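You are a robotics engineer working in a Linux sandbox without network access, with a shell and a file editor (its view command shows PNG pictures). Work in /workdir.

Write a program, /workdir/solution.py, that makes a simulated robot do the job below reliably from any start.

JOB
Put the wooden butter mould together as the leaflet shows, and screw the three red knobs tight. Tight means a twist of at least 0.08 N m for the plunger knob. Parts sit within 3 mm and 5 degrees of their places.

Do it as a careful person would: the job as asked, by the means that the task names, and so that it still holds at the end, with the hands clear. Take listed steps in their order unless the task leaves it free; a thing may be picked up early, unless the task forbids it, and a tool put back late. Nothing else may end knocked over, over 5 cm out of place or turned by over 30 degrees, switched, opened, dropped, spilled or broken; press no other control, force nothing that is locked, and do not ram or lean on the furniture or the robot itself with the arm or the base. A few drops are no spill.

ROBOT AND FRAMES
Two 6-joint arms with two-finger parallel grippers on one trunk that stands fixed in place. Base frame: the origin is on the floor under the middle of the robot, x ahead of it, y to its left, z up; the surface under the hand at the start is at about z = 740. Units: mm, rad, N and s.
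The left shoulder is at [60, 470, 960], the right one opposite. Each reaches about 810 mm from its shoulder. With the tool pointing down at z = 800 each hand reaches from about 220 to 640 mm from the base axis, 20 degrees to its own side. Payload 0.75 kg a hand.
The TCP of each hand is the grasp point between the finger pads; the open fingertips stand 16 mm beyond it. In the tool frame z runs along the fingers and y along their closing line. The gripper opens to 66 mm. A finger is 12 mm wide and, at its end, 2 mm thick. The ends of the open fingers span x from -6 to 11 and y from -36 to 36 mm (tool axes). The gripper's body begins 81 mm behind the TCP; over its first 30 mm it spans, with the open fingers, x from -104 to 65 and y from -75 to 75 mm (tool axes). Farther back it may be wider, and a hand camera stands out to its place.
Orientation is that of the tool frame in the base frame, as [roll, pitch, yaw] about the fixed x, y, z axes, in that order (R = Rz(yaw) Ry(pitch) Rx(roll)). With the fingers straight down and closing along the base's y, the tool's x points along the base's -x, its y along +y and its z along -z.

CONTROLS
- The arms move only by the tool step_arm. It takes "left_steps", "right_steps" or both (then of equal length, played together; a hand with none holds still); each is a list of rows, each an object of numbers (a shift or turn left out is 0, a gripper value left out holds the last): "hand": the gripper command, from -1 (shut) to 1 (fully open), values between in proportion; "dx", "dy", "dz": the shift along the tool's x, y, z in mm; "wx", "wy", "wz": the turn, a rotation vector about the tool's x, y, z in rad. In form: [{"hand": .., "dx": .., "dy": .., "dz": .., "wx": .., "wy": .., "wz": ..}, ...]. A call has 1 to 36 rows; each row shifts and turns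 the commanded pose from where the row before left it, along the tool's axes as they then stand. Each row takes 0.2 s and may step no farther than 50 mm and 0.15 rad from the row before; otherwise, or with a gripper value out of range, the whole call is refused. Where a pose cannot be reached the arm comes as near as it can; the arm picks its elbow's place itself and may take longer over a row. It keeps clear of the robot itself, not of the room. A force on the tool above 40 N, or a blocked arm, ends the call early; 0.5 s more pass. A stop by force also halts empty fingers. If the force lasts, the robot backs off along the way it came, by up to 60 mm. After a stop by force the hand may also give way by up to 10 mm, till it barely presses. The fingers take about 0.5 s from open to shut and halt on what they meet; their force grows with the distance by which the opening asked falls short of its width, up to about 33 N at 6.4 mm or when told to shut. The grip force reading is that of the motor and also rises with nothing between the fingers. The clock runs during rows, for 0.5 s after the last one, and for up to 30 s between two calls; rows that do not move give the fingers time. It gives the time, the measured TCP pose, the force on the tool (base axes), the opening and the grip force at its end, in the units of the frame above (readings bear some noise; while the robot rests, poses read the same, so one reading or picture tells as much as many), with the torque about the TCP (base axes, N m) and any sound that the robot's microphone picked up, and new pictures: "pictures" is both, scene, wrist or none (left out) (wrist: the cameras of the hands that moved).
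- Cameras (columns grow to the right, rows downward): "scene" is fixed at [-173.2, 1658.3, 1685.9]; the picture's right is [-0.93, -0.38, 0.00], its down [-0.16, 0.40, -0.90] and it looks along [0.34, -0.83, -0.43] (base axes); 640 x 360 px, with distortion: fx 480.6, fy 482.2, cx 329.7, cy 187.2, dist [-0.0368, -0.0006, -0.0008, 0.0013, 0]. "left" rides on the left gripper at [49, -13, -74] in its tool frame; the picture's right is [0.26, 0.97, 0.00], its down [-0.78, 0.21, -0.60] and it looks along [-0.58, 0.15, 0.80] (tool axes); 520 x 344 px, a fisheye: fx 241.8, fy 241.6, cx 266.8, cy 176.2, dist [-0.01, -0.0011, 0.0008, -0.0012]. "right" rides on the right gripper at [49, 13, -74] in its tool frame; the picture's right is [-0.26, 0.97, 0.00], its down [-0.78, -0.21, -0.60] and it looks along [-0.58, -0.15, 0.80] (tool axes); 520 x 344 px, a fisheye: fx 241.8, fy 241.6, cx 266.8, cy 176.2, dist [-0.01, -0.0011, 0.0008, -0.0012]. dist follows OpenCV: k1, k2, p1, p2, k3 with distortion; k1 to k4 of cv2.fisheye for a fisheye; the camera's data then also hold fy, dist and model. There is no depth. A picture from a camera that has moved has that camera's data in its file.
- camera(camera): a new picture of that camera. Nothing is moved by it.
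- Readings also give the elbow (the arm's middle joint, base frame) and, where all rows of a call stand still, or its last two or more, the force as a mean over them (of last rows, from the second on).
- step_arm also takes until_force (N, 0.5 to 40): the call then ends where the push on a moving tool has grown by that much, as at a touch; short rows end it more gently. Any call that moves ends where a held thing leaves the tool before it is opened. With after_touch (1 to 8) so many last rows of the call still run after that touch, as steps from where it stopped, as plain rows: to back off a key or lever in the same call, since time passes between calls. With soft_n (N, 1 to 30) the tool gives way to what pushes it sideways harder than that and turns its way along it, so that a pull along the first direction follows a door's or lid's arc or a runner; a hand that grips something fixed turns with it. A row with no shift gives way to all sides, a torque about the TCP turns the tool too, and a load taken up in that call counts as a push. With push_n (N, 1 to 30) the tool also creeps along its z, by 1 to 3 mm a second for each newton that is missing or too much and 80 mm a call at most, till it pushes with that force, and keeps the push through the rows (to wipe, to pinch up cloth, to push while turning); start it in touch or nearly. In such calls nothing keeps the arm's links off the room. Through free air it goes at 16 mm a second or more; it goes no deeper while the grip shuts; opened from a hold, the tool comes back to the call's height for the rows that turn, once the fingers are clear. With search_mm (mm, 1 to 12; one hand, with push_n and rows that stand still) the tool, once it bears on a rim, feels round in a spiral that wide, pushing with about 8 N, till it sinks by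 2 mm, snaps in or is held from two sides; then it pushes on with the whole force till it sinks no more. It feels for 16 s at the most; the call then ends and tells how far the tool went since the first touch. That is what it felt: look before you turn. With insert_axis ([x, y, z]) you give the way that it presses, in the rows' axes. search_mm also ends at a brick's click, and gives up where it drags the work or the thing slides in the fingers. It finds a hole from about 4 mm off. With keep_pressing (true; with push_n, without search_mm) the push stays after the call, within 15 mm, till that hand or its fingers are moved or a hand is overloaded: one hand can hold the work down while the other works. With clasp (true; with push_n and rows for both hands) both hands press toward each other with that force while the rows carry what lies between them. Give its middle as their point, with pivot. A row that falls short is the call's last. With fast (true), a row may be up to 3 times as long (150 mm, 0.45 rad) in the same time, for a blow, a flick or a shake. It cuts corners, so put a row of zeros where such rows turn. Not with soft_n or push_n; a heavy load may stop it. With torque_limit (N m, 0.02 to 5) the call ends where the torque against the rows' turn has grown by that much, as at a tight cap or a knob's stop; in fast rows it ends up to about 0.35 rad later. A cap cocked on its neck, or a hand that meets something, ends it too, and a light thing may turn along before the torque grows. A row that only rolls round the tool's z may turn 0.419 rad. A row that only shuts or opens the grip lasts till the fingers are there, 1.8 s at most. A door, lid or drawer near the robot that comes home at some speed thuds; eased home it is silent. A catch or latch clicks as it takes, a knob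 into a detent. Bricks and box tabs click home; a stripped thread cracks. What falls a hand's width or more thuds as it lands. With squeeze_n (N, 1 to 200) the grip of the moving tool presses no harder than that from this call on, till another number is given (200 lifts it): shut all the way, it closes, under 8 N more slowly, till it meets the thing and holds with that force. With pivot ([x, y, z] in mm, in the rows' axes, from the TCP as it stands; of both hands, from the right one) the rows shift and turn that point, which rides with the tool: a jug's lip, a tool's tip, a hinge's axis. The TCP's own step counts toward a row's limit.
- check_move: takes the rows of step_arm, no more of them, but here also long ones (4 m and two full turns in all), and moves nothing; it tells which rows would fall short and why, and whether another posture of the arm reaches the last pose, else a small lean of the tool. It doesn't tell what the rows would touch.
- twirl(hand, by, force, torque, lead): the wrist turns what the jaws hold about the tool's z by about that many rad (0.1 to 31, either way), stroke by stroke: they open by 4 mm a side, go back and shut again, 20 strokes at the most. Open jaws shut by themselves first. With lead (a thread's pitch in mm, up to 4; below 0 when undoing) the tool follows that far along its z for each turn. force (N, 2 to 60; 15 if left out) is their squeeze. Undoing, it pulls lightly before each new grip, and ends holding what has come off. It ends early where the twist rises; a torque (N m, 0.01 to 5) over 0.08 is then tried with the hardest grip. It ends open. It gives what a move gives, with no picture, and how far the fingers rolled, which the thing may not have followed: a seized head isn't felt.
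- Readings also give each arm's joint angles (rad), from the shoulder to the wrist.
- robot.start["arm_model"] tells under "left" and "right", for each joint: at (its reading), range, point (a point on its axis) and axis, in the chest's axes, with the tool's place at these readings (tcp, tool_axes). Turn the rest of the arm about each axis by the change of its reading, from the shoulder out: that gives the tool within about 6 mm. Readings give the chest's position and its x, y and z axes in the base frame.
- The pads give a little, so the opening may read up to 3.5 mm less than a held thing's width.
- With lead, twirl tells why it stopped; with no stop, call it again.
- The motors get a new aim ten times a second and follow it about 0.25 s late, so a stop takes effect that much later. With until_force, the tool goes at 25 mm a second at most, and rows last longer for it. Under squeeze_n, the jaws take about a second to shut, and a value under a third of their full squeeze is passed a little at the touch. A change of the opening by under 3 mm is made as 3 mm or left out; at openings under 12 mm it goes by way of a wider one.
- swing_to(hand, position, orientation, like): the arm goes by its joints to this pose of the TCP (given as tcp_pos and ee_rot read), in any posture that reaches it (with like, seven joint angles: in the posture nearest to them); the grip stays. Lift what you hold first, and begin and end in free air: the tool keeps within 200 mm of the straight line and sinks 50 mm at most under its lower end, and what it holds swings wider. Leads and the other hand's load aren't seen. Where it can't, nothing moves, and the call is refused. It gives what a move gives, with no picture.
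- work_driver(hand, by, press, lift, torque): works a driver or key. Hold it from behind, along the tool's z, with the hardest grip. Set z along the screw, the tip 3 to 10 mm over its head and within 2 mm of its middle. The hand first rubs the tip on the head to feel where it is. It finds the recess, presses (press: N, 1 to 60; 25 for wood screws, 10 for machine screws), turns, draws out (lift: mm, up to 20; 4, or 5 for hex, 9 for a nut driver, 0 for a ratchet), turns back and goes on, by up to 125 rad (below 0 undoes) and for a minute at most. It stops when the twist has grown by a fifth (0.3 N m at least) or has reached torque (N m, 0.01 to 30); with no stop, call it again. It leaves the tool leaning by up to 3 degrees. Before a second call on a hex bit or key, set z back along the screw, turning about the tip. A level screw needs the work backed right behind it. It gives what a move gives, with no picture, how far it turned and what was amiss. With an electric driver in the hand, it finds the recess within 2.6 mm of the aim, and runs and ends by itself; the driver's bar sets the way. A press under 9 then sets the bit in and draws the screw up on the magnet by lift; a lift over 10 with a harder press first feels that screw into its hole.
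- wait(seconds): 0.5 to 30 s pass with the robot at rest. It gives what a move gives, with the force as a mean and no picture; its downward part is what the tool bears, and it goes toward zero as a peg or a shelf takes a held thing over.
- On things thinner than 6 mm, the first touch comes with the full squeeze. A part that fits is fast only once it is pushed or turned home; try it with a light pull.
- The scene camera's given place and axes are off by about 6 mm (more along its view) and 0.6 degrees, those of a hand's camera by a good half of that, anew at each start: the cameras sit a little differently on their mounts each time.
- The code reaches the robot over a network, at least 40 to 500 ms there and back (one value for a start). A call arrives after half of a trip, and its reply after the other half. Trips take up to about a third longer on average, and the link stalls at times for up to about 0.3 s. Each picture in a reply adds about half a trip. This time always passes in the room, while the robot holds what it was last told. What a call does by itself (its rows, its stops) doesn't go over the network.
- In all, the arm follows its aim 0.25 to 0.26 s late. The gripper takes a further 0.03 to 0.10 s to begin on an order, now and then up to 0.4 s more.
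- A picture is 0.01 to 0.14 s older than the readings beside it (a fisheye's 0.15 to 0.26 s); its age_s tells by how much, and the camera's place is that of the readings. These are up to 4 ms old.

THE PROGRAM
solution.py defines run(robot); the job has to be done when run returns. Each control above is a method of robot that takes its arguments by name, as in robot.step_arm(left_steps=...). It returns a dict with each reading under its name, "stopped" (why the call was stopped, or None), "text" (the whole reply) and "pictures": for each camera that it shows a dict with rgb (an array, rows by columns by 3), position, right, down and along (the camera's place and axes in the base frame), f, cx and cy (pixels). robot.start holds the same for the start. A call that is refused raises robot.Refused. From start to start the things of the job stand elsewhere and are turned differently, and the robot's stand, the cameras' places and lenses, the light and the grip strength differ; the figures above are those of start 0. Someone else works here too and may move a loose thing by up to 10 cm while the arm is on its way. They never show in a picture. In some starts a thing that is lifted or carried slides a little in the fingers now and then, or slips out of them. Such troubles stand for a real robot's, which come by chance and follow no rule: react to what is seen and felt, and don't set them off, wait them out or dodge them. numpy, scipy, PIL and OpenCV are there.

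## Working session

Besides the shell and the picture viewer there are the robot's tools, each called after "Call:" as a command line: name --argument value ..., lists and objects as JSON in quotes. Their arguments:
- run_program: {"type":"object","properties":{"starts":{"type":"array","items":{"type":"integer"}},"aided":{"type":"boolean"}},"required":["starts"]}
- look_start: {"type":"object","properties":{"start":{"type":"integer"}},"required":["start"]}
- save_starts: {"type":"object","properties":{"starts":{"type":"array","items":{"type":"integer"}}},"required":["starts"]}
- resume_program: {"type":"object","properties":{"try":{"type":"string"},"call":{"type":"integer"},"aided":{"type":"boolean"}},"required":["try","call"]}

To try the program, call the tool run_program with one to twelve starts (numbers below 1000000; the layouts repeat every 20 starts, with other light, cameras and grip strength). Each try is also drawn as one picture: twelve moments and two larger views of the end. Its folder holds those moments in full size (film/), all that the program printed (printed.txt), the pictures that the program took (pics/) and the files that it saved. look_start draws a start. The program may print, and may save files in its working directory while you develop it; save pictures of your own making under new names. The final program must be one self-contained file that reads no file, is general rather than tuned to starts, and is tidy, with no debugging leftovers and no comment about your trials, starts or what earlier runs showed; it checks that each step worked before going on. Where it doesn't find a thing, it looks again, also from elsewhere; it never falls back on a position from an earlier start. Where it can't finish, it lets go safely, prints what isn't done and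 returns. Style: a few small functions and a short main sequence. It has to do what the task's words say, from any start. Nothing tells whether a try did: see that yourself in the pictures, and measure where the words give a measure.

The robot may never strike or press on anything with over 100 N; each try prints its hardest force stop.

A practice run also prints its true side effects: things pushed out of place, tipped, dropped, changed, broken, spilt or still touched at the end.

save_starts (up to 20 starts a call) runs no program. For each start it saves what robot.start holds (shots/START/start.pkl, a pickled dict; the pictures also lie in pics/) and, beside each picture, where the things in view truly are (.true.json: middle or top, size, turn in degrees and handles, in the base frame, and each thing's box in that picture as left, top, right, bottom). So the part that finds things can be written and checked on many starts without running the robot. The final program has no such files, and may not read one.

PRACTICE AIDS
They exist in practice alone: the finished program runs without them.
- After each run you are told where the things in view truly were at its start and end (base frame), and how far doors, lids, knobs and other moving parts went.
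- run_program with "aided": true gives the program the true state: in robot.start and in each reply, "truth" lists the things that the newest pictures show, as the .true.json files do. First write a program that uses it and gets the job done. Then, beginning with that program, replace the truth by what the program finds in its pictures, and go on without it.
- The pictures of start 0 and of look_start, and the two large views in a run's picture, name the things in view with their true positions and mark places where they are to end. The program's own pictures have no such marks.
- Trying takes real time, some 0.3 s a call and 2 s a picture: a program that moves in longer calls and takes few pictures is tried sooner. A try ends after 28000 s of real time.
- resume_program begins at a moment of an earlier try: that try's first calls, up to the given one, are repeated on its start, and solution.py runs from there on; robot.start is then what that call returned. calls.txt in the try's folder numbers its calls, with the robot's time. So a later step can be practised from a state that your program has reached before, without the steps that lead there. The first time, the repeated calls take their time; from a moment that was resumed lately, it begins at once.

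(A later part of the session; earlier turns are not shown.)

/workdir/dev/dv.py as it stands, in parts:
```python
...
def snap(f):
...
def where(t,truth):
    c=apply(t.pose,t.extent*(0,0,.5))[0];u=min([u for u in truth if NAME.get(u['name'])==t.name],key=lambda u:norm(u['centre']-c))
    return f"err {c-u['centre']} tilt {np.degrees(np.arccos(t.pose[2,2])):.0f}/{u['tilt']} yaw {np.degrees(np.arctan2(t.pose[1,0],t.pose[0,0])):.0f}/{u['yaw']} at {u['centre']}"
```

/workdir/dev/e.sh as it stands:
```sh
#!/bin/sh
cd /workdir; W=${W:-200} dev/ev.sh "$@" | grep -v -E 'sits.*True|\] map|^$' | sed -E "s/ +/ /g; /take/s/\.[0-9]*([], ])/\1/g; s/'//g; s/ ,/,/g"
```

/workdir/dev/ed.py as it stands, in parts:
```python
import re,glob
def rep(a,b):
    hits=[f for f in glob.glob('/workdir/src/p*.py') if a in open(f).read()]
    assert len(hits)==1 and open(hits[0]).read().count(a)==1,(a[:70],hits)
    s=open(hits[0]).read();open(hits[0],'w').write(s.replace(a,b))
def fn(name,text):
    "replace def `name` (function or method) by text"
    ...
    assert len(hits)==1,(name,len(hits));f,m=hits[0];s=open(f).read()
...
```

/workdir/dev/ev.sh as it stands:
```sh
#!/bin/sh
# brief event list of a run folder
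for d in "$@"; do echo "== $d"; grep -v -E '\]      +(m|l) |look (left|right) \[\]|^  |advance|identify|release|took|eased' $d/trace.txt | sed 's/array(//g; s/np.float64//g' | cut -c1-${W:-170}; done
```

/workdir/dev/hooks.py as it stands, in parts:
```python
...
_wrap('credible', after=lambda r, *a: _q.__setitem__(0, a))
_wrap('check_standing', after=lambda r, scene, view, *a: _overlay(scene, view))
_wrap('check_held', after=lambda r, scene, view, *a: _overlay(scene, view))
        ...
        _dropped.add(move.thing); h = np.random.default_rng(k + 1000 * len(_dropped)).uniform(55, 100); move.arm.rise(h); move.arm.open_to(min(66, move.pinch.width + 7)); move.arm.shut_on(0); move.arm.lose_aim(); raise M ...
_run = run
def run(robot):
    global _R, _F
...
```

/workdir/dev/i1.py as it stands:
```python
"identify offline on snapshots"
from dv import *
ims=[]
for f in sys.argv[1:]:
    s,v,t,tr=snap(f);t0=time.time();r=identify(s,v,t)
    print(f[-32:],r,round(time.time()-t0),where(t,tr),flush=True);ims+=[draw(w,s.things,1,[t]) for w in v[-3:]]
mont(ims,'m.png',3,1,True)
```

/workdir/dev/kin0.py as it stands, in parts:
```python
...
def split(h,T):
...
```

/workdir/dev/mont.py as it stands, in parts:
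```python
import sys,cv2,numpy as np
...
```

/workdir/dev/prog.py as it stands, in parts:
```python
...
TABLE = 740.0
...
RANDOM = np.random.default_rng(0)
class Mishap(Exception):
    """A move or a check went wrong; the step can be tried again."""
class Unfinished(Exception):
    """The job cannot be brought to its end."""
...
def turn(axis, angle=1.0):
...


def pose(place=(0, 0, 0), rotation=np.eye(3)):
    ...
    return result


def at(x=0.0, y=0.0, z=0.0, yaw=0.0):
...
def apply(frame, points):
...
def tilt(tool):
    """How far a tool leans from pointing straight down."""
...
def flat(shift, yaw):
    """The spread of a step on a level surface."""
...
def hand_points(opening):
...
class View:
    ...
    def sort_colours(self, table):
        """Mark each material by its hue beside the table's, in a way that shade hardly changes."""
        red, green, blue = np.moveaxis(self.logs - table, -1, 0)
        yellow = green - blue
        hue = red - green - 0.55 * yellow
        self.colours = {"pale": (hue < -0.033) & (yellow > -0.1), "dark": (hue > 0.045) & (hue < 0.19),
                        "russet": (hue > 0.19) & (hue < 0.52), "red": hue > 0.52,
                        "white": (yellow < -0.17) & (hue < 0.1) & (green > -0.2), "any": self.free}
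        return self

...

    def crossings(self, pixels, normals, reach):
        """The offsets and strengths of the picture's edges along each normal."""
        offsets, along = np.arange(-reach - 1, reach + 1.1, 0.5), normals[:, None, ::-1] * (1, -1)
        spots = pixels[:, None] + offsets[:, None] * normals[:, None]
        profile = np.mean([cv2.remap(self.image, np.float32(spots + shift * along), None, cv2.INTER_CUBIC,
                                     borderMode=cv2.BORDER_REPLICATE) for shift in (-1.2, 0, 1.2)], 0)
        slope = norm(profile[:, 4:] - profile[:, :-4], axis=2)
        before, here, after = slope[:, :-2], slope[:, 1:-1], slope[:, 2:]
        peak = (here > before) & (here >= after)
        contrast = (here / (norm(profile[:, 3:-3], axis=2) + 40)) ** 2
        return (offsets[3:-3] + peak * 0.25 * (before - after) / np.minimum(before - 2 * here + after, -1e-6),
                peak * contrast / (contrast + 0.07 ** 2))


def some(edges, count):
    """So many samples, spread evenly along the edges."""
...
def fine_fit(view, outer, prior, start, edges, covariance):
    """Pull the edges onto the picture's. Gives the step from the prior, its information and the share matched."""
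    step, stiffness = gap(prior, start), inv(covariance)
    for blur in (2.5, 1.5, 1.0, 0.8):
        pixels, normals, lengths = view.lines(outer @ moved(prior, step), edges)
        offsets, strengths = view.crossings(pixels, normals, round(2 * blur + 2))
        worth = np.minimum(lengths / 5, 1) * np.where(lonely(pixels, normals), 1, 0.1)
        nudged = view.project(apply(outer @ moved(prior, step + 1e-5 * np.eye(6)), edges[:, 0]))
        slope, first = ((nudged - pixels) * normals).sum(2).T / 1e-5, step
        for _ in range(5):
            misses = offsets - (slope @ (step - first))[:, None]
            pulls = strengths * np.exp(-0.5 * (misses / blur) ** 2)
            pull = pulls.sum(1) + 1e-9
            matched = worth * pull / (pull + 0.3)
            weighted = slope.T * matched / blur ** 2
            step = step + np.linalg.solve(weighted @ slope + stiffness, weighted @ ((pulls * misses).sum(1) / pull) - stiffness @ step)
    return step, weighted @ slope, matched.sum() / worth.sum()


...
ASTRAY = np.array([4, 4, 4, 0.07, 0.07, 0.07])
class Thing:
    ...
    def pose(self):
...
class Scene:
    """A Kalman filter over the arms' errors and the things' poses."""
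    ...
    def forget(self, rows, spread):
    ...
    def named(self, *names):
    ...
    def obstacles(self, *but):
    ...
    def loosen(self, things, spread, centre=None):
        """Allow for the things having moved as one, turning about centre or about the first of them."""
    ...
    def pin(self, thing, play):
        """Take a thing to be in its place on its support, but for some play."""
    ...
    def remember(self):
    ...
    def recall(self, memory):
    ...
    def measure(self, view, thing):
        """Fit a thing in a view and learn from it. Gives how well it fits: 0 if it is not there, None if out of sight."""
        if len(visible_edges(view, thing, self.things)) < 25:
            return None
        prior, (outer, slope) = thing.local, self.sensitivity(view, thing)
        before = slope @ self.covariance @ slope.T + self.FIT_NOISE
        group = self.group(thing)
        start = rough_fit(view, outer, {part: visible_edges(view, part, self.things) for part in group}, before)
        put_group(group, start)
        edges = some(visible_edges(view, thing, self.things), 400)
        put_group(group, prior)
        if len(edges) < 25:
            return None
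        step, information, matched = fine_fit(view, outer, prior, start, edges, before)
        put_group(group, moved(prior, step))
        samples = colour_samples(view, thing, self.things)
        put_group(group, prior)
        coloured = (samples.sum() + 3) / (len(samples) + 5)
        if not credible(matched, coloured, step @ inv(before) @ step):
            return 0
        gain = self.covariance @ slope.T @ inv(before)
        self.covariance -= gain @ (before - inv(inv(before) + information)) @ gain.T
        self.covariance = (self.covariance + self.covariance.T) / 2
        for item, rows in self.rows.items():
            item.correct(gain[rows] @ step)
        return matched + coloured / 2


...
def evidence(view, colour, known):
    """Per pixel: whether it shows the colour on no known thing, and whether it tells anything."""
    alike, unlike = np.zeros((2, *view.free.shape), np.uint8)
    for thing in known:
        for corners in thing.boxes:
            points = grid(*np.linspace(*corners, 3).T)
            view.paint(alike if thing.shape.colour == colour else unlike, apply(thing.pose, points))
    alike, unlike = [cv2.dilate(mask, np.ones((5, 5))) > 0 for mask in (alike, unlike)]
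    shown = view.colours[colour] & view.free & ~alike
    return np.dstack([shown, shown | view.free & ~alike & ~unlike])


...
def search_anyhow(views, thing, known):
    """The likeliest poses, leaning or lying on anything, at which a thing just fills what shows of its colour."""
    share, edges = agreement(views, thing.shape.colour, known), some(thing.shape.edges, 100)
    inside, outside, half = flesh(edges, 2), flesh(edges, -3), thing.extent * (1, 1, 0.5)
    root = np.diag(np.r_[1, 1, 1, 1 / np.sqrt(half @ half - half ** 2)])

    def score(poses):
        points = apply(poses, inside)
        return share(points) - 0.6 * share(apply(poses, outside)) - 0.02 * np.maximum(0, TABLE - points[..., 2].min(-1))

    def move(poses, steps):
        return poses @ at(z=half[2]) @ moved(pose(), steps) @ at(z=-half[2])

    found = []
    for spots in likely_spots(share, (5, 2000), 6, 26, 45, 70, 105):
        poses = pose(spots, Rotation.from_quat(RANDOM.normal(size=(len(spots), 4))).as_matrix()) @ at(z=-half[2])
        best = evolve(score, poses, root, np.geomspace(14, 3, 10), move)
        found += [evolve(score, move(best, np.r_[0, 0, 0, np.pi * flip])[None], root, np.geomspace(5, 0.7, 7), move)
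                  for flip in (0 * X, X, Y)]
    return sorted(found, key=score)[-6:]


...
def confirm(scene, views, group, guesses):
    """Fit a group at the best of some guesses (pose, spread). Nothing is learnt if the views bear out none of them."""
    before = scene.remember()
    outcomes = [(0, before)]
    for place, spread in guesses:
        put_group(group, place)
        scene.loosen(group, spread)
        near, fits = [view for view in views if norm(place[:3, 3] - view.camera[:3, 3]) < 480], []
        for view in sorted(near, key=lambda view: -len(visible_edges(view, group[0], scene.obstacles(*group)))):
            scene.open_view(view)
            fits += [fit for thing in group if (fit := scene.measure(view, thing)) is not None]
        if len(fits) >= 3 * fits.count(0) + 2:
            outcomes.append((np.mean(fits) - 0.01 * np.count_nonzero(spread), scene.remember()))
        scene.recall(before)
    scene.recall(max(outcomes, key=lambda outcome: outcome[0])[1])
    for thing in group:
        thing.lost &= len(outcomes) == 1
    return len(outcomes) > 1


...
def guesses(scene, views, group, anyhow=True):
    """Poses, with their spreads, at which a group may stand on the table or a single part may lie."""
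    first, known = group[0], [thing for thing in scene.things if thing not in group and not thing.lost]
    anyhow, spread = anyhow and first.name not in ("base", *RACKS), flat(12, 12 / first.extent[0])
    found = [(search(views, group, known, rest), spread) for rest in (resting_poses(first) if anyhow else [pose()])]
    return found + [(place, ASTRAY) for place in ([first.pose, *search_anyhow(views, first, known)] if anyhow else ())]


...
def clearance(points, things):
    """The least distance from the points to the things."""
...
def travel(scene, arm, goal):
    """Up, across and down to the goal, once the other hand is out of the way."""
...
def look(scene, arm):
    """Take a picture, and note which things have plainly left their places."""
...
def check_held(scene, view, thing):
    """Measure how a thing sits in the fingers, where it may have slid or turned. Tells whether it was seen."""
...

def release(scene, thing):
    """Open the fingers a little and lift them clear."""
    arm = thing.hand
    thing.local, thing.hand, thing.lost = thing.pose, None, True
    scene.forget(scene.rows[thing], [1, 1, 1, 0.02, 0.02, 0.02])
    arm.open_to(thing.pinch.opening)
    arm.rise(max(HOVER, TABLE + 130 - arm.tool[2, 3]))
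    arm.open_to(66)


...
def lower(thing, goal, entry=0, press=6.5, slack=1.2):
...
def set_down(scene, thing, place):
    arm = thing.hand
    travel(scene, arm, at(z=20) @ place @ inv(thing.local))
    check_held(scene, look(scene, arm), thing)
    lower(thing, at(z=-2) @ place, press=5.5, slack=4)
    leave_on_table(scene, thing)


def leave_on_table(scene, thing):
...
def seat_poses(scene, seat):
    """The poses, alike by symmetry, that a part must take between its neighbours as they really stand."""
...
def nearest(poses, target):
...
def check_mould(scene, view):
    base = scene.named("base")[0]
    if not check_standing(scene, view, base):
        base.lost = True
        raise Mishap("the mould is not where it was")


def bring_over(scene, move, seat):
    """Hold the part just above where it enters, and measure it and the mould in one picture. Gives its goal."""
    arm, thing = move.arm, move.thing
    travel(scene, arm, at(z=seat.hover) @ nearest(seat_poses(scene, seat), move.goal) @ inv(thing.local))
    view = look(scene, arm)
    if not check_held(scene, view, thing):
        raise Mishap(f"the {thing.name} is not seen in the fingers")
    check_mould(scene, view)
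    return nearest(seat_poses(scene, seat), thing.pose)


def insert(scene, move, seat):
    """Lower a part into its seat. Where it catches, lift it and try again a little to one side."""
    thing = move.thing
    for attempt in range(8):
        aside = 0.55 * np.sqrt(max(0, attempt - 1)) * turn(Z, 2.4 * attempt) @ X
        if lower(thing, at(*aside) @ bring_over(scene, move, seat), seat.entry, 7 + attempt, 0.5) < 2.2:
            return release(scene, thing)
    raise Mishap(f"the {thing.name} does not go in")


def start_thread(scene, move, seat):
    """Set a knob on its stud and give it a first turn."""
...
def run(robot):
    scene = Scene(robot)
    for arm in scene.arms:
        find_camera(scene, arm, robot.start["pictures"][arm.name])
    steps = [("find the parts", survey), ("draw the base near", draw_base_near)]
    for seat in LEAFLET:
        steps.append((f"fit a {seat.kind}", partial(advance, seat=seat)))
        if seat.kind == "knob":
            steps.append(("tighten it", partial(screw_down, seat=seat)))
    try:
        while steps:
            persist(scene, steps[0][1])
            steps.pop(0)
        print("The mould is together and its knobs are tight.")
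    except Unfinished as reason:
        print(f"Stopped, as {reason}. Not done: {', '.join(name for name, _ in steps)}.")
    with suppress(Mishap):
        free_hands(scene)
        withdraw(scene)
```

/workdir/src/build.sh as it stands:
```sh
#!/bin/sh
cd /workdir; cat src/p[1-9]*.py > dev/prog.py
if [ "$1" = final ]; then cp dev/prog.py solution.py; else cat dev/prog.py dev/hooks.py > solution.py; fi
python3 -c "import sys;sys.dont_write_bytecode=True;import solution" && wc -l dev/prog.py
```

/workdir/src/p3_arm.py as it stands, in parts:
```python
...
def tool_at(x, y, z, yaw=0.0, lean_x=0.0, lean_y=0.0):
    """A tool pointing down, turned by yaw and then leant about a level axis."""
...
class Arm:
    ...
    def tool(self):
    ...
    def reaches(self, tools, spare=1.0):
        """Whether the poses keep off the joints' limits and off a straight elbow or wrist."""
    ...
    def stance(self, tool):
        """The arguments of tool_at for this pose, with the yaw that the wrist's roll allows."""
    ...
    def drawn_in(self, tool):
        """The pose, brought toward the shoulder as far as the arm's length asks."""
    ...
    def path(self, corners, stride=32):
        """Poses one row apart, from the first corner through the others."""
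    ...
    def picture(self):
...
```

View /workdir/dev/m.png

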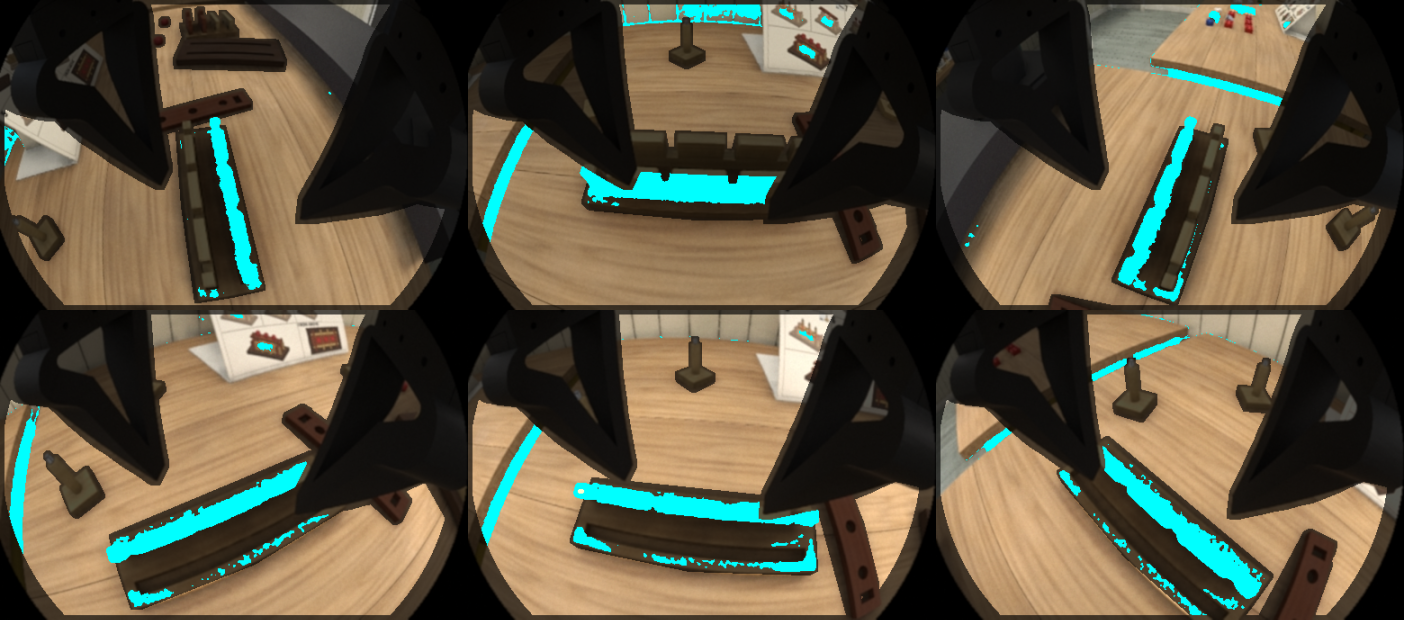

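```bash
cd /workdir/src; PYTHONPATH=../dev python3 - <<'E'
from ed import *
rep('(hue < -0.033) & (yellow > -0.1)','(hue < -0.033) & (abs(yellow - 0.11) < 0.21)')
rep('''    for thing in known:
        for corners in thing.boxes:
''','''    for thing in known:
        for corners in thing.boxes if thing.shape.colour == colour or thing.extent[2] > 25 else ():
''')
rep("its information and the share matched.","its information, the share matched and its weight.")
rep('''"""Pull the edges onto the picture's. Gives the step from the prior, its information, the share matched and its weight."""''','''"""Pull the edges onto the picture's. Gives the step from the prior, its information, the share matched and of how much."""''')
rep("matched.sum() / worth.sum()\n","matched.sum() / worth.sum(), worth.sum()\n")
rep("step, information, matched = fine_fit","step, information, matched, amount = fine_fit")
rep("return matched + coloured / 2","return amount * (matched - 0.4) * coloured")
rep("Gives how well it fits: 0","Gives how much bears it out: 0")
rep("outcomes.append((np.mean(fits) - 0.01 * np.count_nonzero(spread), scene.remember()))","outcomes.append((sum(fits) * 0.97 ** np.count_nonzero(spread), scene.remember()))")
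rep('''    return sorted(found, key=score)[-6:]
''','''    return sorted([place for place in found if not floats(thing, place, known)], key=score)[-7:]


def floats(thing, place, others):
    points = apply(place, thing.shape.edges[:, 0])
    return min(points[:, 2].min() - TABLE, clearance(points, others)) > 10
''')
rep('''    return found + [(place, ASTRAY) for place in ([first.pose, *search_anyhow(views, first, known)] if anyhow else ())]
''','''    places = [first.pose, *search_anyhow(views, first, known)] if anyhow else []
    return found + [(place, ASTRAY) for place in places if not floats(first, place, known)][:8]
''')
rep("return sorted([place for place in found if not floats(thing, place, known)], key=score)[-7:]","return sorted(found, key=score, reverse=True)")
fn('check_standing','''
def check_standing(scene, view, thing, spreads=(2, 7)):
    """Measure a thing anew, along with all that stands with it. Tells whether the thing was seen."""
    group = scene.group(thing.support or thing)
    for spread in spreads:
        level = group[0].pose[2, 2] > 1 - 1e-9
        scene.loosen(group, spread * (flat(1, 1 / max(60, group[0].extent[0])) if level else ASTRAY / 4))
        for part in group[1:]:
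            scene.pin(part, max(1, spread / 3))
        answers = {part: scene.measure(view, part) for part in group}
        if answers[thing]:
            return True
    return False
''')
rep("if not check_standing(scene, view, base):","if not check_standing(scene, view, base, (0.8, 2.5, 7)):")
rep('''        leave_on_table(scene, thing)
    return bool(move)
''','''        release(scene, thing)
        settle(scene, thing)
    return bool(move)
''')
fn('leave_on_table','')
fn('settle','''
def settle(scene, thing):
    """Take a thing to stand upright on the table."""
    x, y, _ = thing.pose[:3, 3]
    thing.local = at(x, y, TABLE, np.arctan2(thing.pose[1, 0], thing.pose[0, 0]))
    scene.forget(scene.rows[thing], flat(0.7, 0.01))
''')
rep('''    leave_on_table(scene, thing)
''','''    release(scene, thing)
    settle(scene, thing)
    thing.lost = tilt(arm.tool) < 0.3 and not check_standing(scene, look(scene, arm), thing)
''')
fn('bring_over','''
def check_both(scene, thing):
    """Measure a held part and the mould in one picture."""
    view = look(scene, thing.hand)
    if not check_held(scene, view, thing):
        raise Mishap(f"the {thing.name} is not seen in the fingers")
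    check_mould(scene, view)


def bring_over(scene, move, seat):
    """Hold the part just above where it enters, and give its goal. A long one first makes a detour to see the base's end."""
    def hover():
        return at(z=seat.hover) @ nearest(seat_poses(scene, seat), move.goal) @ inv(move.thing.local)

    aside = move.arm.drawn_in(at(*110 * hover()[:2, 0], max(0, 100 - seat.place[2, 3] - seat.hover)) @ hover())
    if move.thing.extent[0] > 100 and has_room(scene, move.arm, aside):
        travel(scene, move.arm, aside)
        check_both(scene, move.thing)
    travel(scene, move.arm, hover())
    check_both(scene, move.thing)
    return nearest(seat_poses(scene, seat), move.thing.pose)
''')
fn('crossing','''
def outline(scene, arm):
    """Points of a hand and its load, in the tool frame."""
    load = [apply(thing.local, some(thing.shape.edges, 150)[:, 0]) for thing in scene.things if thing.hand is arm]
    return np.vstack([hand_points(arm.opening), *load])


def has_room(scene, arm, tools):
    return arm.reaches(tools, 0).all() and clearance(apply(tools, outline(scene, arm)), scene.obstacles()) > 10


def crossing(scene, arm, goal):
    """The lowest way from above the hand to above the goal that clears all that may stand on the table."""
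    def lifted(tool):
        return at(z=max(0, level - apply(tool, outline(scene, arm))[:, 2].min())) @ tool

    upright = [arm.drawn_in(tool_at(*arm.stance(tool)[:4])) for tool in (arm.tool, goal)]
    for level, between in product(TABLE + np.arange(100, 260, 20), ([], upright)):
        corners = [lifted(tool) for tool in (arm.tool, *between, goal)]
        if has_room(scene, arm, way := arm.path(corners)):
            return corners[0][2, 3] - arm.tool[2, 3], way
    raise Mishap(f"the {arm.name} hand has no free way")
''')
fn('insert','''
def insert(scene, move, seat):
    """Lower a part into its seat. Where it catches, lift it and try again a little to one side."""
    thing = move.thing
    for attempt in range(5):
        aside = 0.6 * np.sqrt(max(0, attempt - 1)) * turn(Z, RANDOM.uniform(0, 2 * np.pi)) @ X
        if lower(thing, at(*aside) @ bring_over(scene, move, seat), seat.entry, 7 + attempt, 0.5) < 2.2:
            return release(scene, thing)
    scene.named("base")[0].lost = True
    raise Mishap(f"the {thing.name} does not go in")
''')
rep('''f"fit a {seat.kind}"''','''f"fit the next {seat.kind}"''')
E
./build.sh; cd ../dev; python3 i1.py ../runs/020_start904/snap_0094*id* ../runs/016_start4/snap*id*
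```

```text
1529 dev/prog.py
0_start904/snap_0094_id_side.pkl True 10 err [ 0.49 -3.52  0.5 ] tilt 0/0 yaw 89/-90.0 at [450.0, 398.0, 776.0]
016_start4/snap_0152_id_side.pkl True 10 err [-0.86 -7.2   7.55] tilt 159/19 yaw 89/-91.0 at [482.0, 400.0, 776.0]
```

```bash
cd /workdir/dev; cat > i3.py <<'E'
"list the guesses"
from dv import *
for f in sys.argv[1:]:
    s,v,t,tr=snap(f);m=Scene.measure;Q=[]
    c=prog.credible;prog.credible=lambda *a:(Q.append(a),c(*a))[1]
    R=[];Scene.measure=lambda *a:(R.append(m(*a)),R[-1])[1]
    for g in guesses(s,v,[t]):
        mem=s.remember();t.local=g[0];a=where(t,tr).split('at')[0];Q.clear();R.clear();r=confirm(s,v,[t],[g])
        print(a,'->',where(t,tr).split('at')[0] if r else None,round(sum(x or 0 for x in R)),np.array(Q)[:,:2].T.ravel() if Q else '');s.recall(mem)
    Scene.measure=m;prog.credible=c
E
python3 i3.py ../runs/016_start4/snap*id* ../runs/020_start904/snap_0094*id* | sed 's/  */ /g'
```

```text
err [ 4.78 -16.55 -8. ] tilt 0/19 yaw -91/-91.0 -> None 0 [0.42 0.37 0.44 0.75 0.65 0.72]
err [-16.15 -6.17 -30. ] tilt 90/19 yaw 88/-91.0 -> None 0 
err [ 8.35 -6.62 -8. ] tilt 0/19 yaw -92/-91.0 -> err [-0.95 -6.53 4.62] tilt 18/19 yaw -92/-91.0 88 [0.72 0.71 0.66 0.98 0.99 0.94]
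err [-0.23 -3.78 6.72] tilt 22/19 yaw -93/-91.0 -> err [-1.23 -6.2 6.53] tilt 18/19 yaw -93/-91.0 95 [0.72 0.65 0.7 0.97 0.94 0.99]
err [-2.75 -3.65 11.91] tilt 20/19 yaw -93/-91.0 -> err [-2.1 -6.19 10.07] tilt 21/19 yaw -93/-91.0 68 [0.62 0.65 0.69 0.93 0.98 0.99]
err [ -5.35 -12.2 16.57] tilt 157/19 yaw 93/-91.0 -> err [ -1.31 -12.78 8.3 ] tilt 159/19 yaw 89/-91.0 77 [0.63 0.66 0.69 0.92 0.92 0.99]
err [ -2.33 -10.1 10.8 ] tilt 23/19 yaw -88/-91.0 -> err [-1.99 -3.17 9.76] tilt 20/19 yaw -90/-91.0 79 [0.63 0.67 0.65 0.95 0.99 0.95]
err [ -6.59 -13.96 19.5 ] tilt 159/19 yaw 91/-91.0 -> err [ -1.54 -12.81 9.07] tilt 159/19 yaw 89/-91.0 86 [0.63 0.66 0.69 0.92 0.95 0.99]
err [-1.55 -7.41 15.32] tilt 154/19 yaw -88/-91.0 -> err [-0.08 -7.58 6.42] tilt 158/19 yaw -92/-91.0 77 [0.72 0.69 0.64 0.99 0.98 0.96]
err [-2.73 -2.99 12.96] tilt 20/19 yaw 87/-91.0 -> err [-2.37 -6.12 10.03] tilt 20/19 yaw 87/-91.0 80 [0.65 0.66 0.7 0.93 0.97 0.99]
err [-1.03 -1.64 -8. ] tilt 0/0 yaw -91/-90.0 -> err [ 0.75 -3.92 -3.07] tilt 1/0 yaw -91/-90.0 63 [0.64 0.63 0.68 0.99 0.99 0.99]
err [-14.37 2.27 -30. ] tilt 90/0 yaw 90/-90.0 -> None 0 
err [ 2.49 -4.25 11.93] tilt 7/0 yaw -91/-90.0 -> err [ 0.76 -3.65 1.09] tilt 1/0 yaw -91/-90.0 72 [0.69 0.66 0.7 0.99 0.96 0.99]
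err [ 2.92 -2.74 14.82] tilt 6/0 yaw -90/-90.0 -> err [ 0.94 -4.56 2.3 ] tilt 1/0 yaw -91/-90.0 73 [0.66 0.68 0.69 0.97 0.95 0.99]
err [ 0.89 -4.64 9.88] tilt 4/0 yaw 89/-90.0 -> err [ 0.7 -4.32 1.69] tilt 1/0 yaw 89/-90.0 72 [0.69 0.68 0.69 0.98 0.95 0.99]
err [ 0.81 -3.89 10.23] tilt 3/0 yaw 88/-90.0 -> err [ 0.69 -4.27 1.92] tilt 1/0 yaw 89/-90.0 74 [0.68 0.68 0.69 0.99 0.96 0.99]
err [ 1.6 -5.73 12.03] tilt 6/0 yaw 89/-90.0 -> err [ 0.65 -4.64 2.08] tilt 1/0 yaw 89/-90.0 75 [0.68 0.68 0.69 0.98 0.96 0.99]
err [ 2.03 -4.48 12.19] tilt 4/0 yaw -91/-90.0 -> err [ 0.83 -4.41 1.95] tilt 1/0 yaw -91/-90.0 74 [0.67 0.68 0.69 0.99 0.95 0.99]
err [ 0.55 -4.53 8.8 ] tilt 3/0 yaw 89/-90.0 -> err [ 0.63 -4.25 1.74] tilt 1/0 yaw 89/-90.0 72 [0.68 0.69 0.69 0.96 0.99 0.99]
err [ 2.58 5.1 13.45] tilt 172/0 yaw 89/-90.0 -> err [-2.35 -3.79 2.08] tilt 172/0 yaw 89/-90.0 57 [0.66 0.65 0.51 0.95 0.88 0.88]
```

```bash
cd /workdir/src; PYTHONPATH=../dev python3 - <<'E'
from ed import *
rep("outcomes.append((sum(fits) * 0.97 ** np.count_nonzero(spread), scene.remember()))","""odds = (1 + 0.12 * place[2, 2]) * 0.97 ** np.count_nonzero(spread)
            outcomes.append((sum(fits) * odds, scene.remember()))""")
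E
cd ..; python3 - <<'E'
s=open('dev/hooks.py').read()
s=s.replace("_run = run\n","""_persist = persist
def persist(scene, step):
    n = len(_R.log)
    def limited(scene):
        if len(_R.log) > n + 300: raise Unfinished('DEV LIMIT')
        return step(scene)
    _persist(scene, limited)
_run = run
""")
open('dev/hooks.py','w').write(s)
E
sed -i 's/advance|identify/workdir|look|advance|identif/' dev/ev.sh; src/build.sh
```

```text
1530 dev/prog.py
```

Call:
run_program --starts '[27,904,913]' --aided true

```text
start 27: the program ran to its end; ended at 1596 s after 1106 calls; force stops 0; side effects: mould knob2 is still touched; picture: runs/021_start27/film.png
truly, at the start (base frame, mm): mould base middle [396.0, 61.0, 751.0], turned -91.0 degrees; mould side middle [413.0, 386.0, 776.0], turned -89.0 degrees; mould side middle [455.0, 387.0, 776.0], turned -89.0 degrees; mould divider middle [428.0, -168.0, 772.0], turned -101.0 degrees; mould divider middle [472.0, -176.0, 772.0], turned -101.0 degrees; mould end middle [515.0, -184.0, 788.0], turned -101.0 degrees; mould end middle [558.0, -192.0, 788.0], turned -101.0 degrees; butter plunger middle [733.0, 487.0, 785.0], turned 16.0 degrees; butter plunger middle [533.0, 354.0, 785.0], turned -90.0 degrees; butter plunger middle [607.0, 423.0, 785.0], turned -44.0 degrees; mould yoke middle [564.0, 178.0, 746.0], turned -79.0 degrees; plunger knob middle [663.0, -277.0, 753.0], turned -9.0 degrees; plunger knob middle [532.0, -302.0, 753.0], turned -96.0 degrees; plunger knob middle [367.0, -211.0, 753.0], turned 3.0 degrees; short draining rack middle [493.0, -180.0, 750.0], turned -101.0 degrees; long draining rack middle [434.0, 386.0, 750.0], turned -89.0 degrees
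truly, at the end (base frame, mm): mould base middle [269.0, -54.0, 751.0], turned -86.0 degrees; mould side middle [300.0, -51.0, 784.0], turned -87.0 degrees; mould side middle [237.0, -55.0, 784.0], turned -86.0 degrees; mould divider middle [270.0, -85.0, 787.0], turned -176.0 degrees; mould divider middle [267.0, -23.0, 788.0], turned -177.0 degrees; mould end middle [274.0, -146.0, 803.0], turned 4.0 degrees; mould end middle [263.0, 40.0, 803.0], turned 3.0 degrees; butter plunger middle [268.0, -54.0, 808.0], turned 4.0 degrees; butter plunger middle [265.0, 9.0, 808.0], turned -90.0 degrees; mould yoke middle [269.0, -54.0, 832.0], turned -87.0 degrees; plunger knob middle [265.0, 9.0, 855.0], turned 54.0 degrees; plunger knob middle [178.0, 42.0, 756.0], turned 153.0 degrees; plunger knob middle [272.0, -116.0, 855.0], turned 66.0 degrees; long draining rack middle [432.0, 386.0, 750.0], turned -89.0 degrees; short draining rack middle [491.0, -182.0, 750.0], turned -101.0 degrees

start 904: the program ran to its end; ended at 759 s after 301 calls; force stops 0; side effects: mould side1 is still touched; picture: runs/021_start904/film.png
truly, at the start (base frame, mm): mould base middle [404.0, 17.0, 751.0], turned -15.0 degrees; mould side middle [450.0, 398.0, 776.0], turned -90.0 degrees; mould side middle [492.0, 398.0, 776.0], turned -90.0 degrees; mould divider middle [329.0, -217.0, 772.0], turned -86.0 degrees; mould divider middle [373.0, -214.0, 772.0], turned -86.0 degrees; mould end middle [417.0, -211.0, 788.0], turned -86.0 degrees; mould end middle [461.0, -208.0, 788.0], turned -86.0 degrees; butter plunger middle [595.0, 565.0, 785.0], turned -72.0 degrees; butter plunger middle [645.0, -24.0, 785.0], turned -17.0 degrees; butter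 plunger middle [760.0, 430.0, 785.0], turned 135.0 degrees; mould yoke middle [480.0, 205.0, 746.0], turned 10.0 degrees; plunger knob middle [552.0, -355.0, 753.0], turned -15.0 degrees; plunger knob middle [656.0, -321.0, 753.0], turned 113.0 degrees; plunger knob middle [565.0, -162.0, 753.0], turned 39.0 degrees; short draining rack middle [395.0, -213.0, 750.0], turned -86.0 degrees
truly, at the end (base frame, mm): mould base middle [352.0, -30.0, 751.0], turned -14.0 degrees; mould side middle [370.0, 527.0, 994.0], turned -89.0 degrees; mould side middle [489.0, 398.0, 776.0], turned -90.0 degrees; mould divider middle [329.0, -217.0, 772.0], turned -86.0 degrees; mould divider middle [373.0, -214.0, 772.0], turned -86.0 degrees; mould end middle [417.0, -211.0, 788.0], turned -86.0 degrees; mould end middle [461.0, -208.0, 788.0], turned -86.0 degrees; butter plunger middle [520.0, 681.0, 785.0], turned -81.0 degrees; butter plunger middle [645.0, -24.0, 785.0], turned -17.0 degrees; butter plunger middle [760.0, 430.0, 785.0], turned 135.0 degrees; mould yoke middle [480.0, 205.0, 746.0], turned 10.0 degrees; plunger knob middle [552.0, -355.0, 753.0], turned -15.0 degrees; plunger knob middle [656.0, -321.0, 753.0], turned 113.0 degrees; plunger knob middle [565.0, -162.0, 753.0], turned 39.0 degrees; long draining rack middle [469.0, 398.0, 750.0], turned -91.0 degrees; short draining rack middle [395.0, -213.0, 750.0], turned -86.0 degrees

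start 913: the program ran to its end; ended at 1247 s after 839 calls; force stops 0; side effects: none; picture: runs/021_start913/film.png
truly, at the start (base frame, mm): mould base middle [416.0, 64.0, 751.0], turned 130.0 degrees; mould side middle [488.0, 365.0, 776.0], turned -94.0 degrees; mould side middle [529.0, 362.0, 776.0], turned -94.0 degrees; mould divider middle [380.0, -182.0, 772.0], turned -92.0 degrees; mould divider middle [424.0, -183.0, 772.0], turned -92.0 degrees; mould end middle [468.0, -184.0, 788.0], turned -92.0 degrees; mould end middle [512.0, -186.0, 788.0], turned -92.0 degrees; butter plunger middle [776.0, 367.0, 785.0], turned -169.0 degrees; butter plunger middle [392.0, 428.0, 785.0], turned 6.0 degrees; butter plunger middle [634.0, 313.0, 785.0], turned 175.0 degrees; mould yoke middle [625.0, 39.0, 746.0], turned -98.0 degrees; plunger knob middle [619.0, -248.0, 753.0], turned -95.0 degrees; plunger knob middle [467.0, -432.0, 753.0], turned 121.0 degrees; plunger knob middle [275.0, -232.0, 753.0], turned 46.0 degrees; short draining rack middle [446.0, -184.0, 750.0], turned -92.0 degrees; long draining rack middle [508.0, 363.0, 750.0], turned -94.0 degrees
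truly, at the end (base frame, mm): mould base middle [264.0, -7.0, 751.0], turned 88.0 degrees; mould side middle [233.0, -6.0, 784.0], turned -92.0 degrees; mould side middle [295.0, -8.0, 784.0], turned -92.0 degrees; mould divider middle [265.0, 23.0, 787.0], turned 178.0 degrees; mould divider middle [262.0, -38.0, 787.0], turned -2.0 degrees; mould end middle [267.0, 85.0, 803.0], turned -2.0 degrees; mould end middle [260.0, -100.0, 804.0], turned -2.0 degrees; butter plunger middle [776.0, 367.0, 785.0], turned -169.0 degrees; butter plunger middle [266.0, 54.0, 808.0], turned -2.0 degrees; butter plunger middle [261.0, -71.0, 808.0], turned 88.0 degrees; mould yoke middle [625.0, 39.0, 746.0], turned -98.0 degrees; plunger knob middle [619.0, -248.0, 753.0], turned -95.0 degrees; plunger knob middle [467.0, -432.0, 753.0], turned 121.0 degrees; plunger knob middle [275.0, -232.0, 753.0], turned 46.0 degrees; long draining rack middle [507.0, 363.0, 750.0], turned -94.0 degrees; short draining rack middle [438.0, -187.0, 750.0], turned -92.0 degrees
```

```bash
cd /workdir; for d in runs/021_*; do W=130 dev/e.sh $d | sed 's/, goal.*//' | head -70; done
```

```text
== runs/021_start27
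[36 t76] take (base, left, [397, 61, 740 ]), tilt, 0
[66 t126] locate base
[76 t149] located base [282.6 -11.97 740. 0. 0. 87.56]
[76 t149] take (side, left, [413, 387, 748 ]), tilt, 0
[112 t196] take (side, left, [455, 388, 748 ]), tilt, 0
[157 t245] take (divider, right, [ 431, -167, 748 ]), tilt, 0
[199 t294] take (divider, right, [ 476, -175, 748 ]), tilt, 0
[241 t339] take (end, right, [ 518, -183, 748 ]), tilt, 0
[281 t382] take (end, right, [ 561, -190, 748 ]), tilt, 10
[325 t432] take (plunger, left, [532, 356, 740 ]), tilt, 5
[373 t486] take (plunger, left, [607, 425, 740 ]), tilt, 0
[394 t516] BLOCKED 80.5 in 1 Fz 7.1 [-3.62 4.79 80.45 0.89 0.82 -0.26]
[423 t542] take (plunger, left, [734, 490, 740 ]), tilt, 30
[454 t580] take (plunger, left, [591, 510, 740 ]), tilt, 0
[505 t636] take (yoke, left, [565, 179, 740 ]), tilt, 0
[555 t691] take (knob, right, [ 370, -210, 740 ]), tilt, 0
[583 t728] BLOCKED 9.3 in 8 Fz 13.2 [ 1. 1.61 9.35 -0.09 -0.07 0.08]
[631 t835] TEXT step_arm stopped in row 6 (right hand): the torque grew by the amount asked; the commanded pose is now the meas
[640 t844] twist 0.015
[648 t851] twist 0.012
[655 t856] twist 0.067
[662 t862] twist 0.082
[669 t867] twist 0.093
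[676 t873] twist 0.123
[683 t878] twist 0.133
[690 t884] twist 0.135
[697 t890] twist 0.17
[698 t891] tight True
[700 t893] take (knob, right, [ 536, -301, 740 ]), tilt, 0
[729 t929] BLOCKED 10.7 in 9 Fz 10.3 [ 0.59 1.04 10.66 -1.13 0.59 -0.01]
[734 t936] locate knob
[786 t1062] located knob [608.23 -15.95 755.98 75.08 -58.97 -59.12]
[786 t1062] take (knob, right, [608, -15, 755]), tilt, 40
[808 t1117] PRINT Trying again: the fingers missed the knob.
[808 t1117] locate knob
[818 t1138] located knob [ 596.38 -33.4 755.21 15.66 -119.49 -118.41]
[818 t1138] take (knob, left, [596, -33, 755]), tilt, 47
[856 t1199] BLOCKED 3.5 in 7 Fz 7.7 [-0.09 -0.9 3.46 -0.73 0.11 -0.43]
[859 t1204] take (knob, left, [469, 89, 740 ]), tilt, 0
[888 t1237] BLOCKED 10.9 in 8 Fz 8.3 [ 0.67 -0.88 10.93 -0.58 -0.04 -0.1 ]
[893 t1244] locate knob
[904 t1265] located knob [ 211.11 52.01 756.28 35.99 -105.22 -105.64]
[904 t1265] sits knob False [ -1.31 74.28 -85.72 45.06 97.62 98.11] [-74.26 2.16 -85.72 -75.74 -48.34 8.33]
[904 t1265] take (knob, right, [ 667, -274, 740 ]), tilt, 15
[935 t1316] sits knob False [ -1.31 74.28 -85.72 45.06 97.62 98.11] [-74.26 2.17 -85.72 -75.75 -48.33 8.33]
[935 t1316] take (knob, right, [ 591, -331, 740 ]), tilt, 0
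[964 t1349] BLOCKED 8.5 in 7 Fz 6.6 [-0.56 0.68 8.51 1.56 -0.45 0.12]
[969 t1357] sits knob False [ -1.41 74.4 -85.73 45.17 97.52 98.02] [-74.39 1.85 -85.73 -75.67 -48.45 8.22]
[998 t1405] PRINT Trying again: the fingers missed the knob.
[1003 t1416] PRINT Trying again: the mould is not where it was.
[1003 t1416] locate base
[1015 t1453] located base [271.15 -53.4 740. -0. 0. 94.06]
[1049 t1539] TEXT step_arm stopped in row 18 (left hand): the torque grew by the amount asked; the commanded pose is now the me
[1058 t1548] twist 0.003
[1066 t1556] twist 0.01
[1073 t1561] twist 0.062
[1080 t1567] twist 0.013
[1087 t1572] twist 0.042
[1094 t1578] twist 0.105
[1101 t1583] twist 0.253
[1102 t1584] tight True
[1104 t1587] PRINT Stopped, as no hand can take the knob Not done: fit the next knob, tighten it.
[1106 t1596] END
[1106 t1596] cpu 161.410852017
== runs/021_start904
[36 t86] locate plunger
[45 t123] located plunger [641.79 -32.93 740.69 0.37 0.17 161.99]
[45 t123] take (base, left, [400, 12, 740 ]), tilt, 0
[73 t170] locate base
[83 t196] located base [347.98 -34.31 740. 0. 0. 165.41]
[83 t196] take (side, left, [451, 393, 748 ]), tilt, 0
[103 t230] PRINT Trying again: FORCED DROP 85.
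[106 t234] locate side
[117 t255] located side [448.91 393.38 750.11 -14.07 14.22 -90.58]
[117 t255] take (side, left, [448, 393, 750]), tilt, 0
[159 t320] BLOCKED 3.5 in 18 Fz 11.5 [-0.33 -0.48 3.54 -0.06 -0.49 0.18]
[183 t355] PRINT Trying again: the mould is not where it was.
[183 t355] locate base
[193 t382] located base [347.68 -34.49 740. 0. 0. -14.64]
[193 t382] locate side
[300 t723] PRINT Stopped, as the side cannot be found. Not done: fit the next side, fit the next side, fit the next divider, fit t
[301 t758] END
[301 t758] cpu 151.49281559800002
== runs/021_start913
[36 t77] take (base, left, [411, 65, 740 ]), tilt, 0
[72 t133] locate base
[82 t157] located base [263.63 -6.62 740. -0. 0. -91.51]
[82 t157] take (side, left, [484, 366, 748 ]), tilt, 0
[102 t186] PRINT Trying again: FORCED DROP 58.
[105 t190] locate side
[115 t207] located side [485.18 364.98 749.73 13.63 -14.81 -93.11]
[115 t207] take (side, left, [485, 364, 749]), tilt, 18
[152 t263] sits side False [0.17 1.2 2.06 0.55 0.92 0.17] [ 1.2 -0.2 2.06 0.91 -0.58 0.17]
[152 t263] take (side, right, [232, -6, 758]), tilt, 1
[190 t310] take (side, left, [526, 362, 748 ]), tilt, 0
[209 t336] PRINT Trying again: FORCED DROP 81.
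[212 t340] locate side
[224 t358] located side [525.17 362.76 748.86 0.55 0.74 86.17]
[224 t358] take (side, left, [525, 362, 748]), tilt, 1
[251 t403] BLOCKED 9.3 in 4 Fz 10.2 [ 0.88 -0.1 9.3 0.17 0.05 0.31]
[262 t416] BLOCKED 10.2 in 4 Fz 12.1 [ 0.39 -1.31 10.21 -0.2 0.11 0.16]
[276 t432] BLOCKED 7.8 in 7 Fz 11.3 [ 0.86 -0.64 7.84 -0.69 -0.22 0.24]
[305 t461] BLOCKED 5.0 in 22 Fz 13.1 [-0.93 2.02 4.95 0.49 0.33 -0.04]
[321 t478] BLOCKED 6.2 in 9 Fz 11.6 [ 0.38 0.35 6.2 0.23 -0.33 0.28]
[321 t478] PRINT Trying again: the side does not go in.
[330 t489] BLOCKED 2.8 in 5 Fz 8.4 [ 0.72 -0.42 2.84 -0.97 -0.78 -0.21]
[334 t494] locate base
[344 t518] located base [259.64 -5.68 740. 0. -0. -92.18]
[344 t518] take (side, left, [410, 58, 740 ]), tilt, 0
[383 t569] take (divider, right, [ 375, -181, 748 ]), tilt, 0
[403 t596] TEXT step_arm None [heard: thud]
[404 t598] PRINT Trying again: FORCED DROP 97.
[407 t602] locate divider
[418 t628] located divider [ 375.46 -180.63 745.93 0.07 0.43 -91.42]
[418 t628] take (divider, right, [ 375, -180, 745]), tilt, 0
[455 t683] take (divider, right, [ 419, -182, 748 ]), tilt, 0
[474 t707] PRINT Trying again: FORCED DROP 86.
[477 t711] locate divider
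[488 t737] located divider [ 418.12 -181.21 746.35 -0.07 0.16 -91.92]
[488 t737] take (divider, right, [ 418, -181, 746]), tilt, 0
[528 t797] take (end, right, [ 462, -184, 748 ]), tilt, 10
[551 t822] PRINT Trying again: FORCED DROP 56.
[554 t826] locate end
[564 t844] located end [ 459.21 -186.45 746.23 -0.09 0.25 88.21]
[564 t844] take (end, right, [ 459, -186, 746]), tilt, 10
[605 t900] take (end, right, [ 505, -185, 748 ]), tilt, 0
[623 t922] PRINT Trying again: FORCED DROP 88.
[626 t926] locate end
[637 t950] located end [ 500.35 -186.18 749.07 -13.9 14.41 -91.4 ]
[637 t950] take (end, right, [ 500, -186, 749]), tilt, 5
[677 t1007] take (plunger, left, [388, 430, 740 ]), tilt, 0
[697 t1034] PRINT Trying again: FORCED DROP 89.
[700 t1038] locate plunger
[711 t1059] located plunger [388.98 425.36 740.57 0.03 0.12 -78.48]
[711 t1059] take (plunger, left, [388, 425, 740]), tilt, 0
[733 t1101] BLOCKED 79.8 in 3 Fz 8.9 [ 1. -2.58 79.75 -0.56 -0.05 -0.01]
[756 t1123] take (plunger, left, [629, 314, 740 ]), tilt, 5
[774 t1147] TEXT step_arm None [heard: thud]
[775 t1148] PRINT Trying again: FORCED DROP 87.
[778 t1152] locate plunger
[789 t1174] located plunger [619.59 309.18 740.15 -0.05 0.11 86.34]
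[789 t1174] take (plunger, left, [619, 309, 740]), tilt, 5
[812 t1214] BLOCKED 78.7 in 4 Fz 12.3 [ 1.82 -1.34 78.68 2.3 1.19 -0.22]
[838 t1238] PRINT Stopped, as no hand can take the plunger Not done: fit the next plunger, fit the next yoke, fit the next knob, 
[839 t1246] END
[839 t1246] cpu 148.124921431
```

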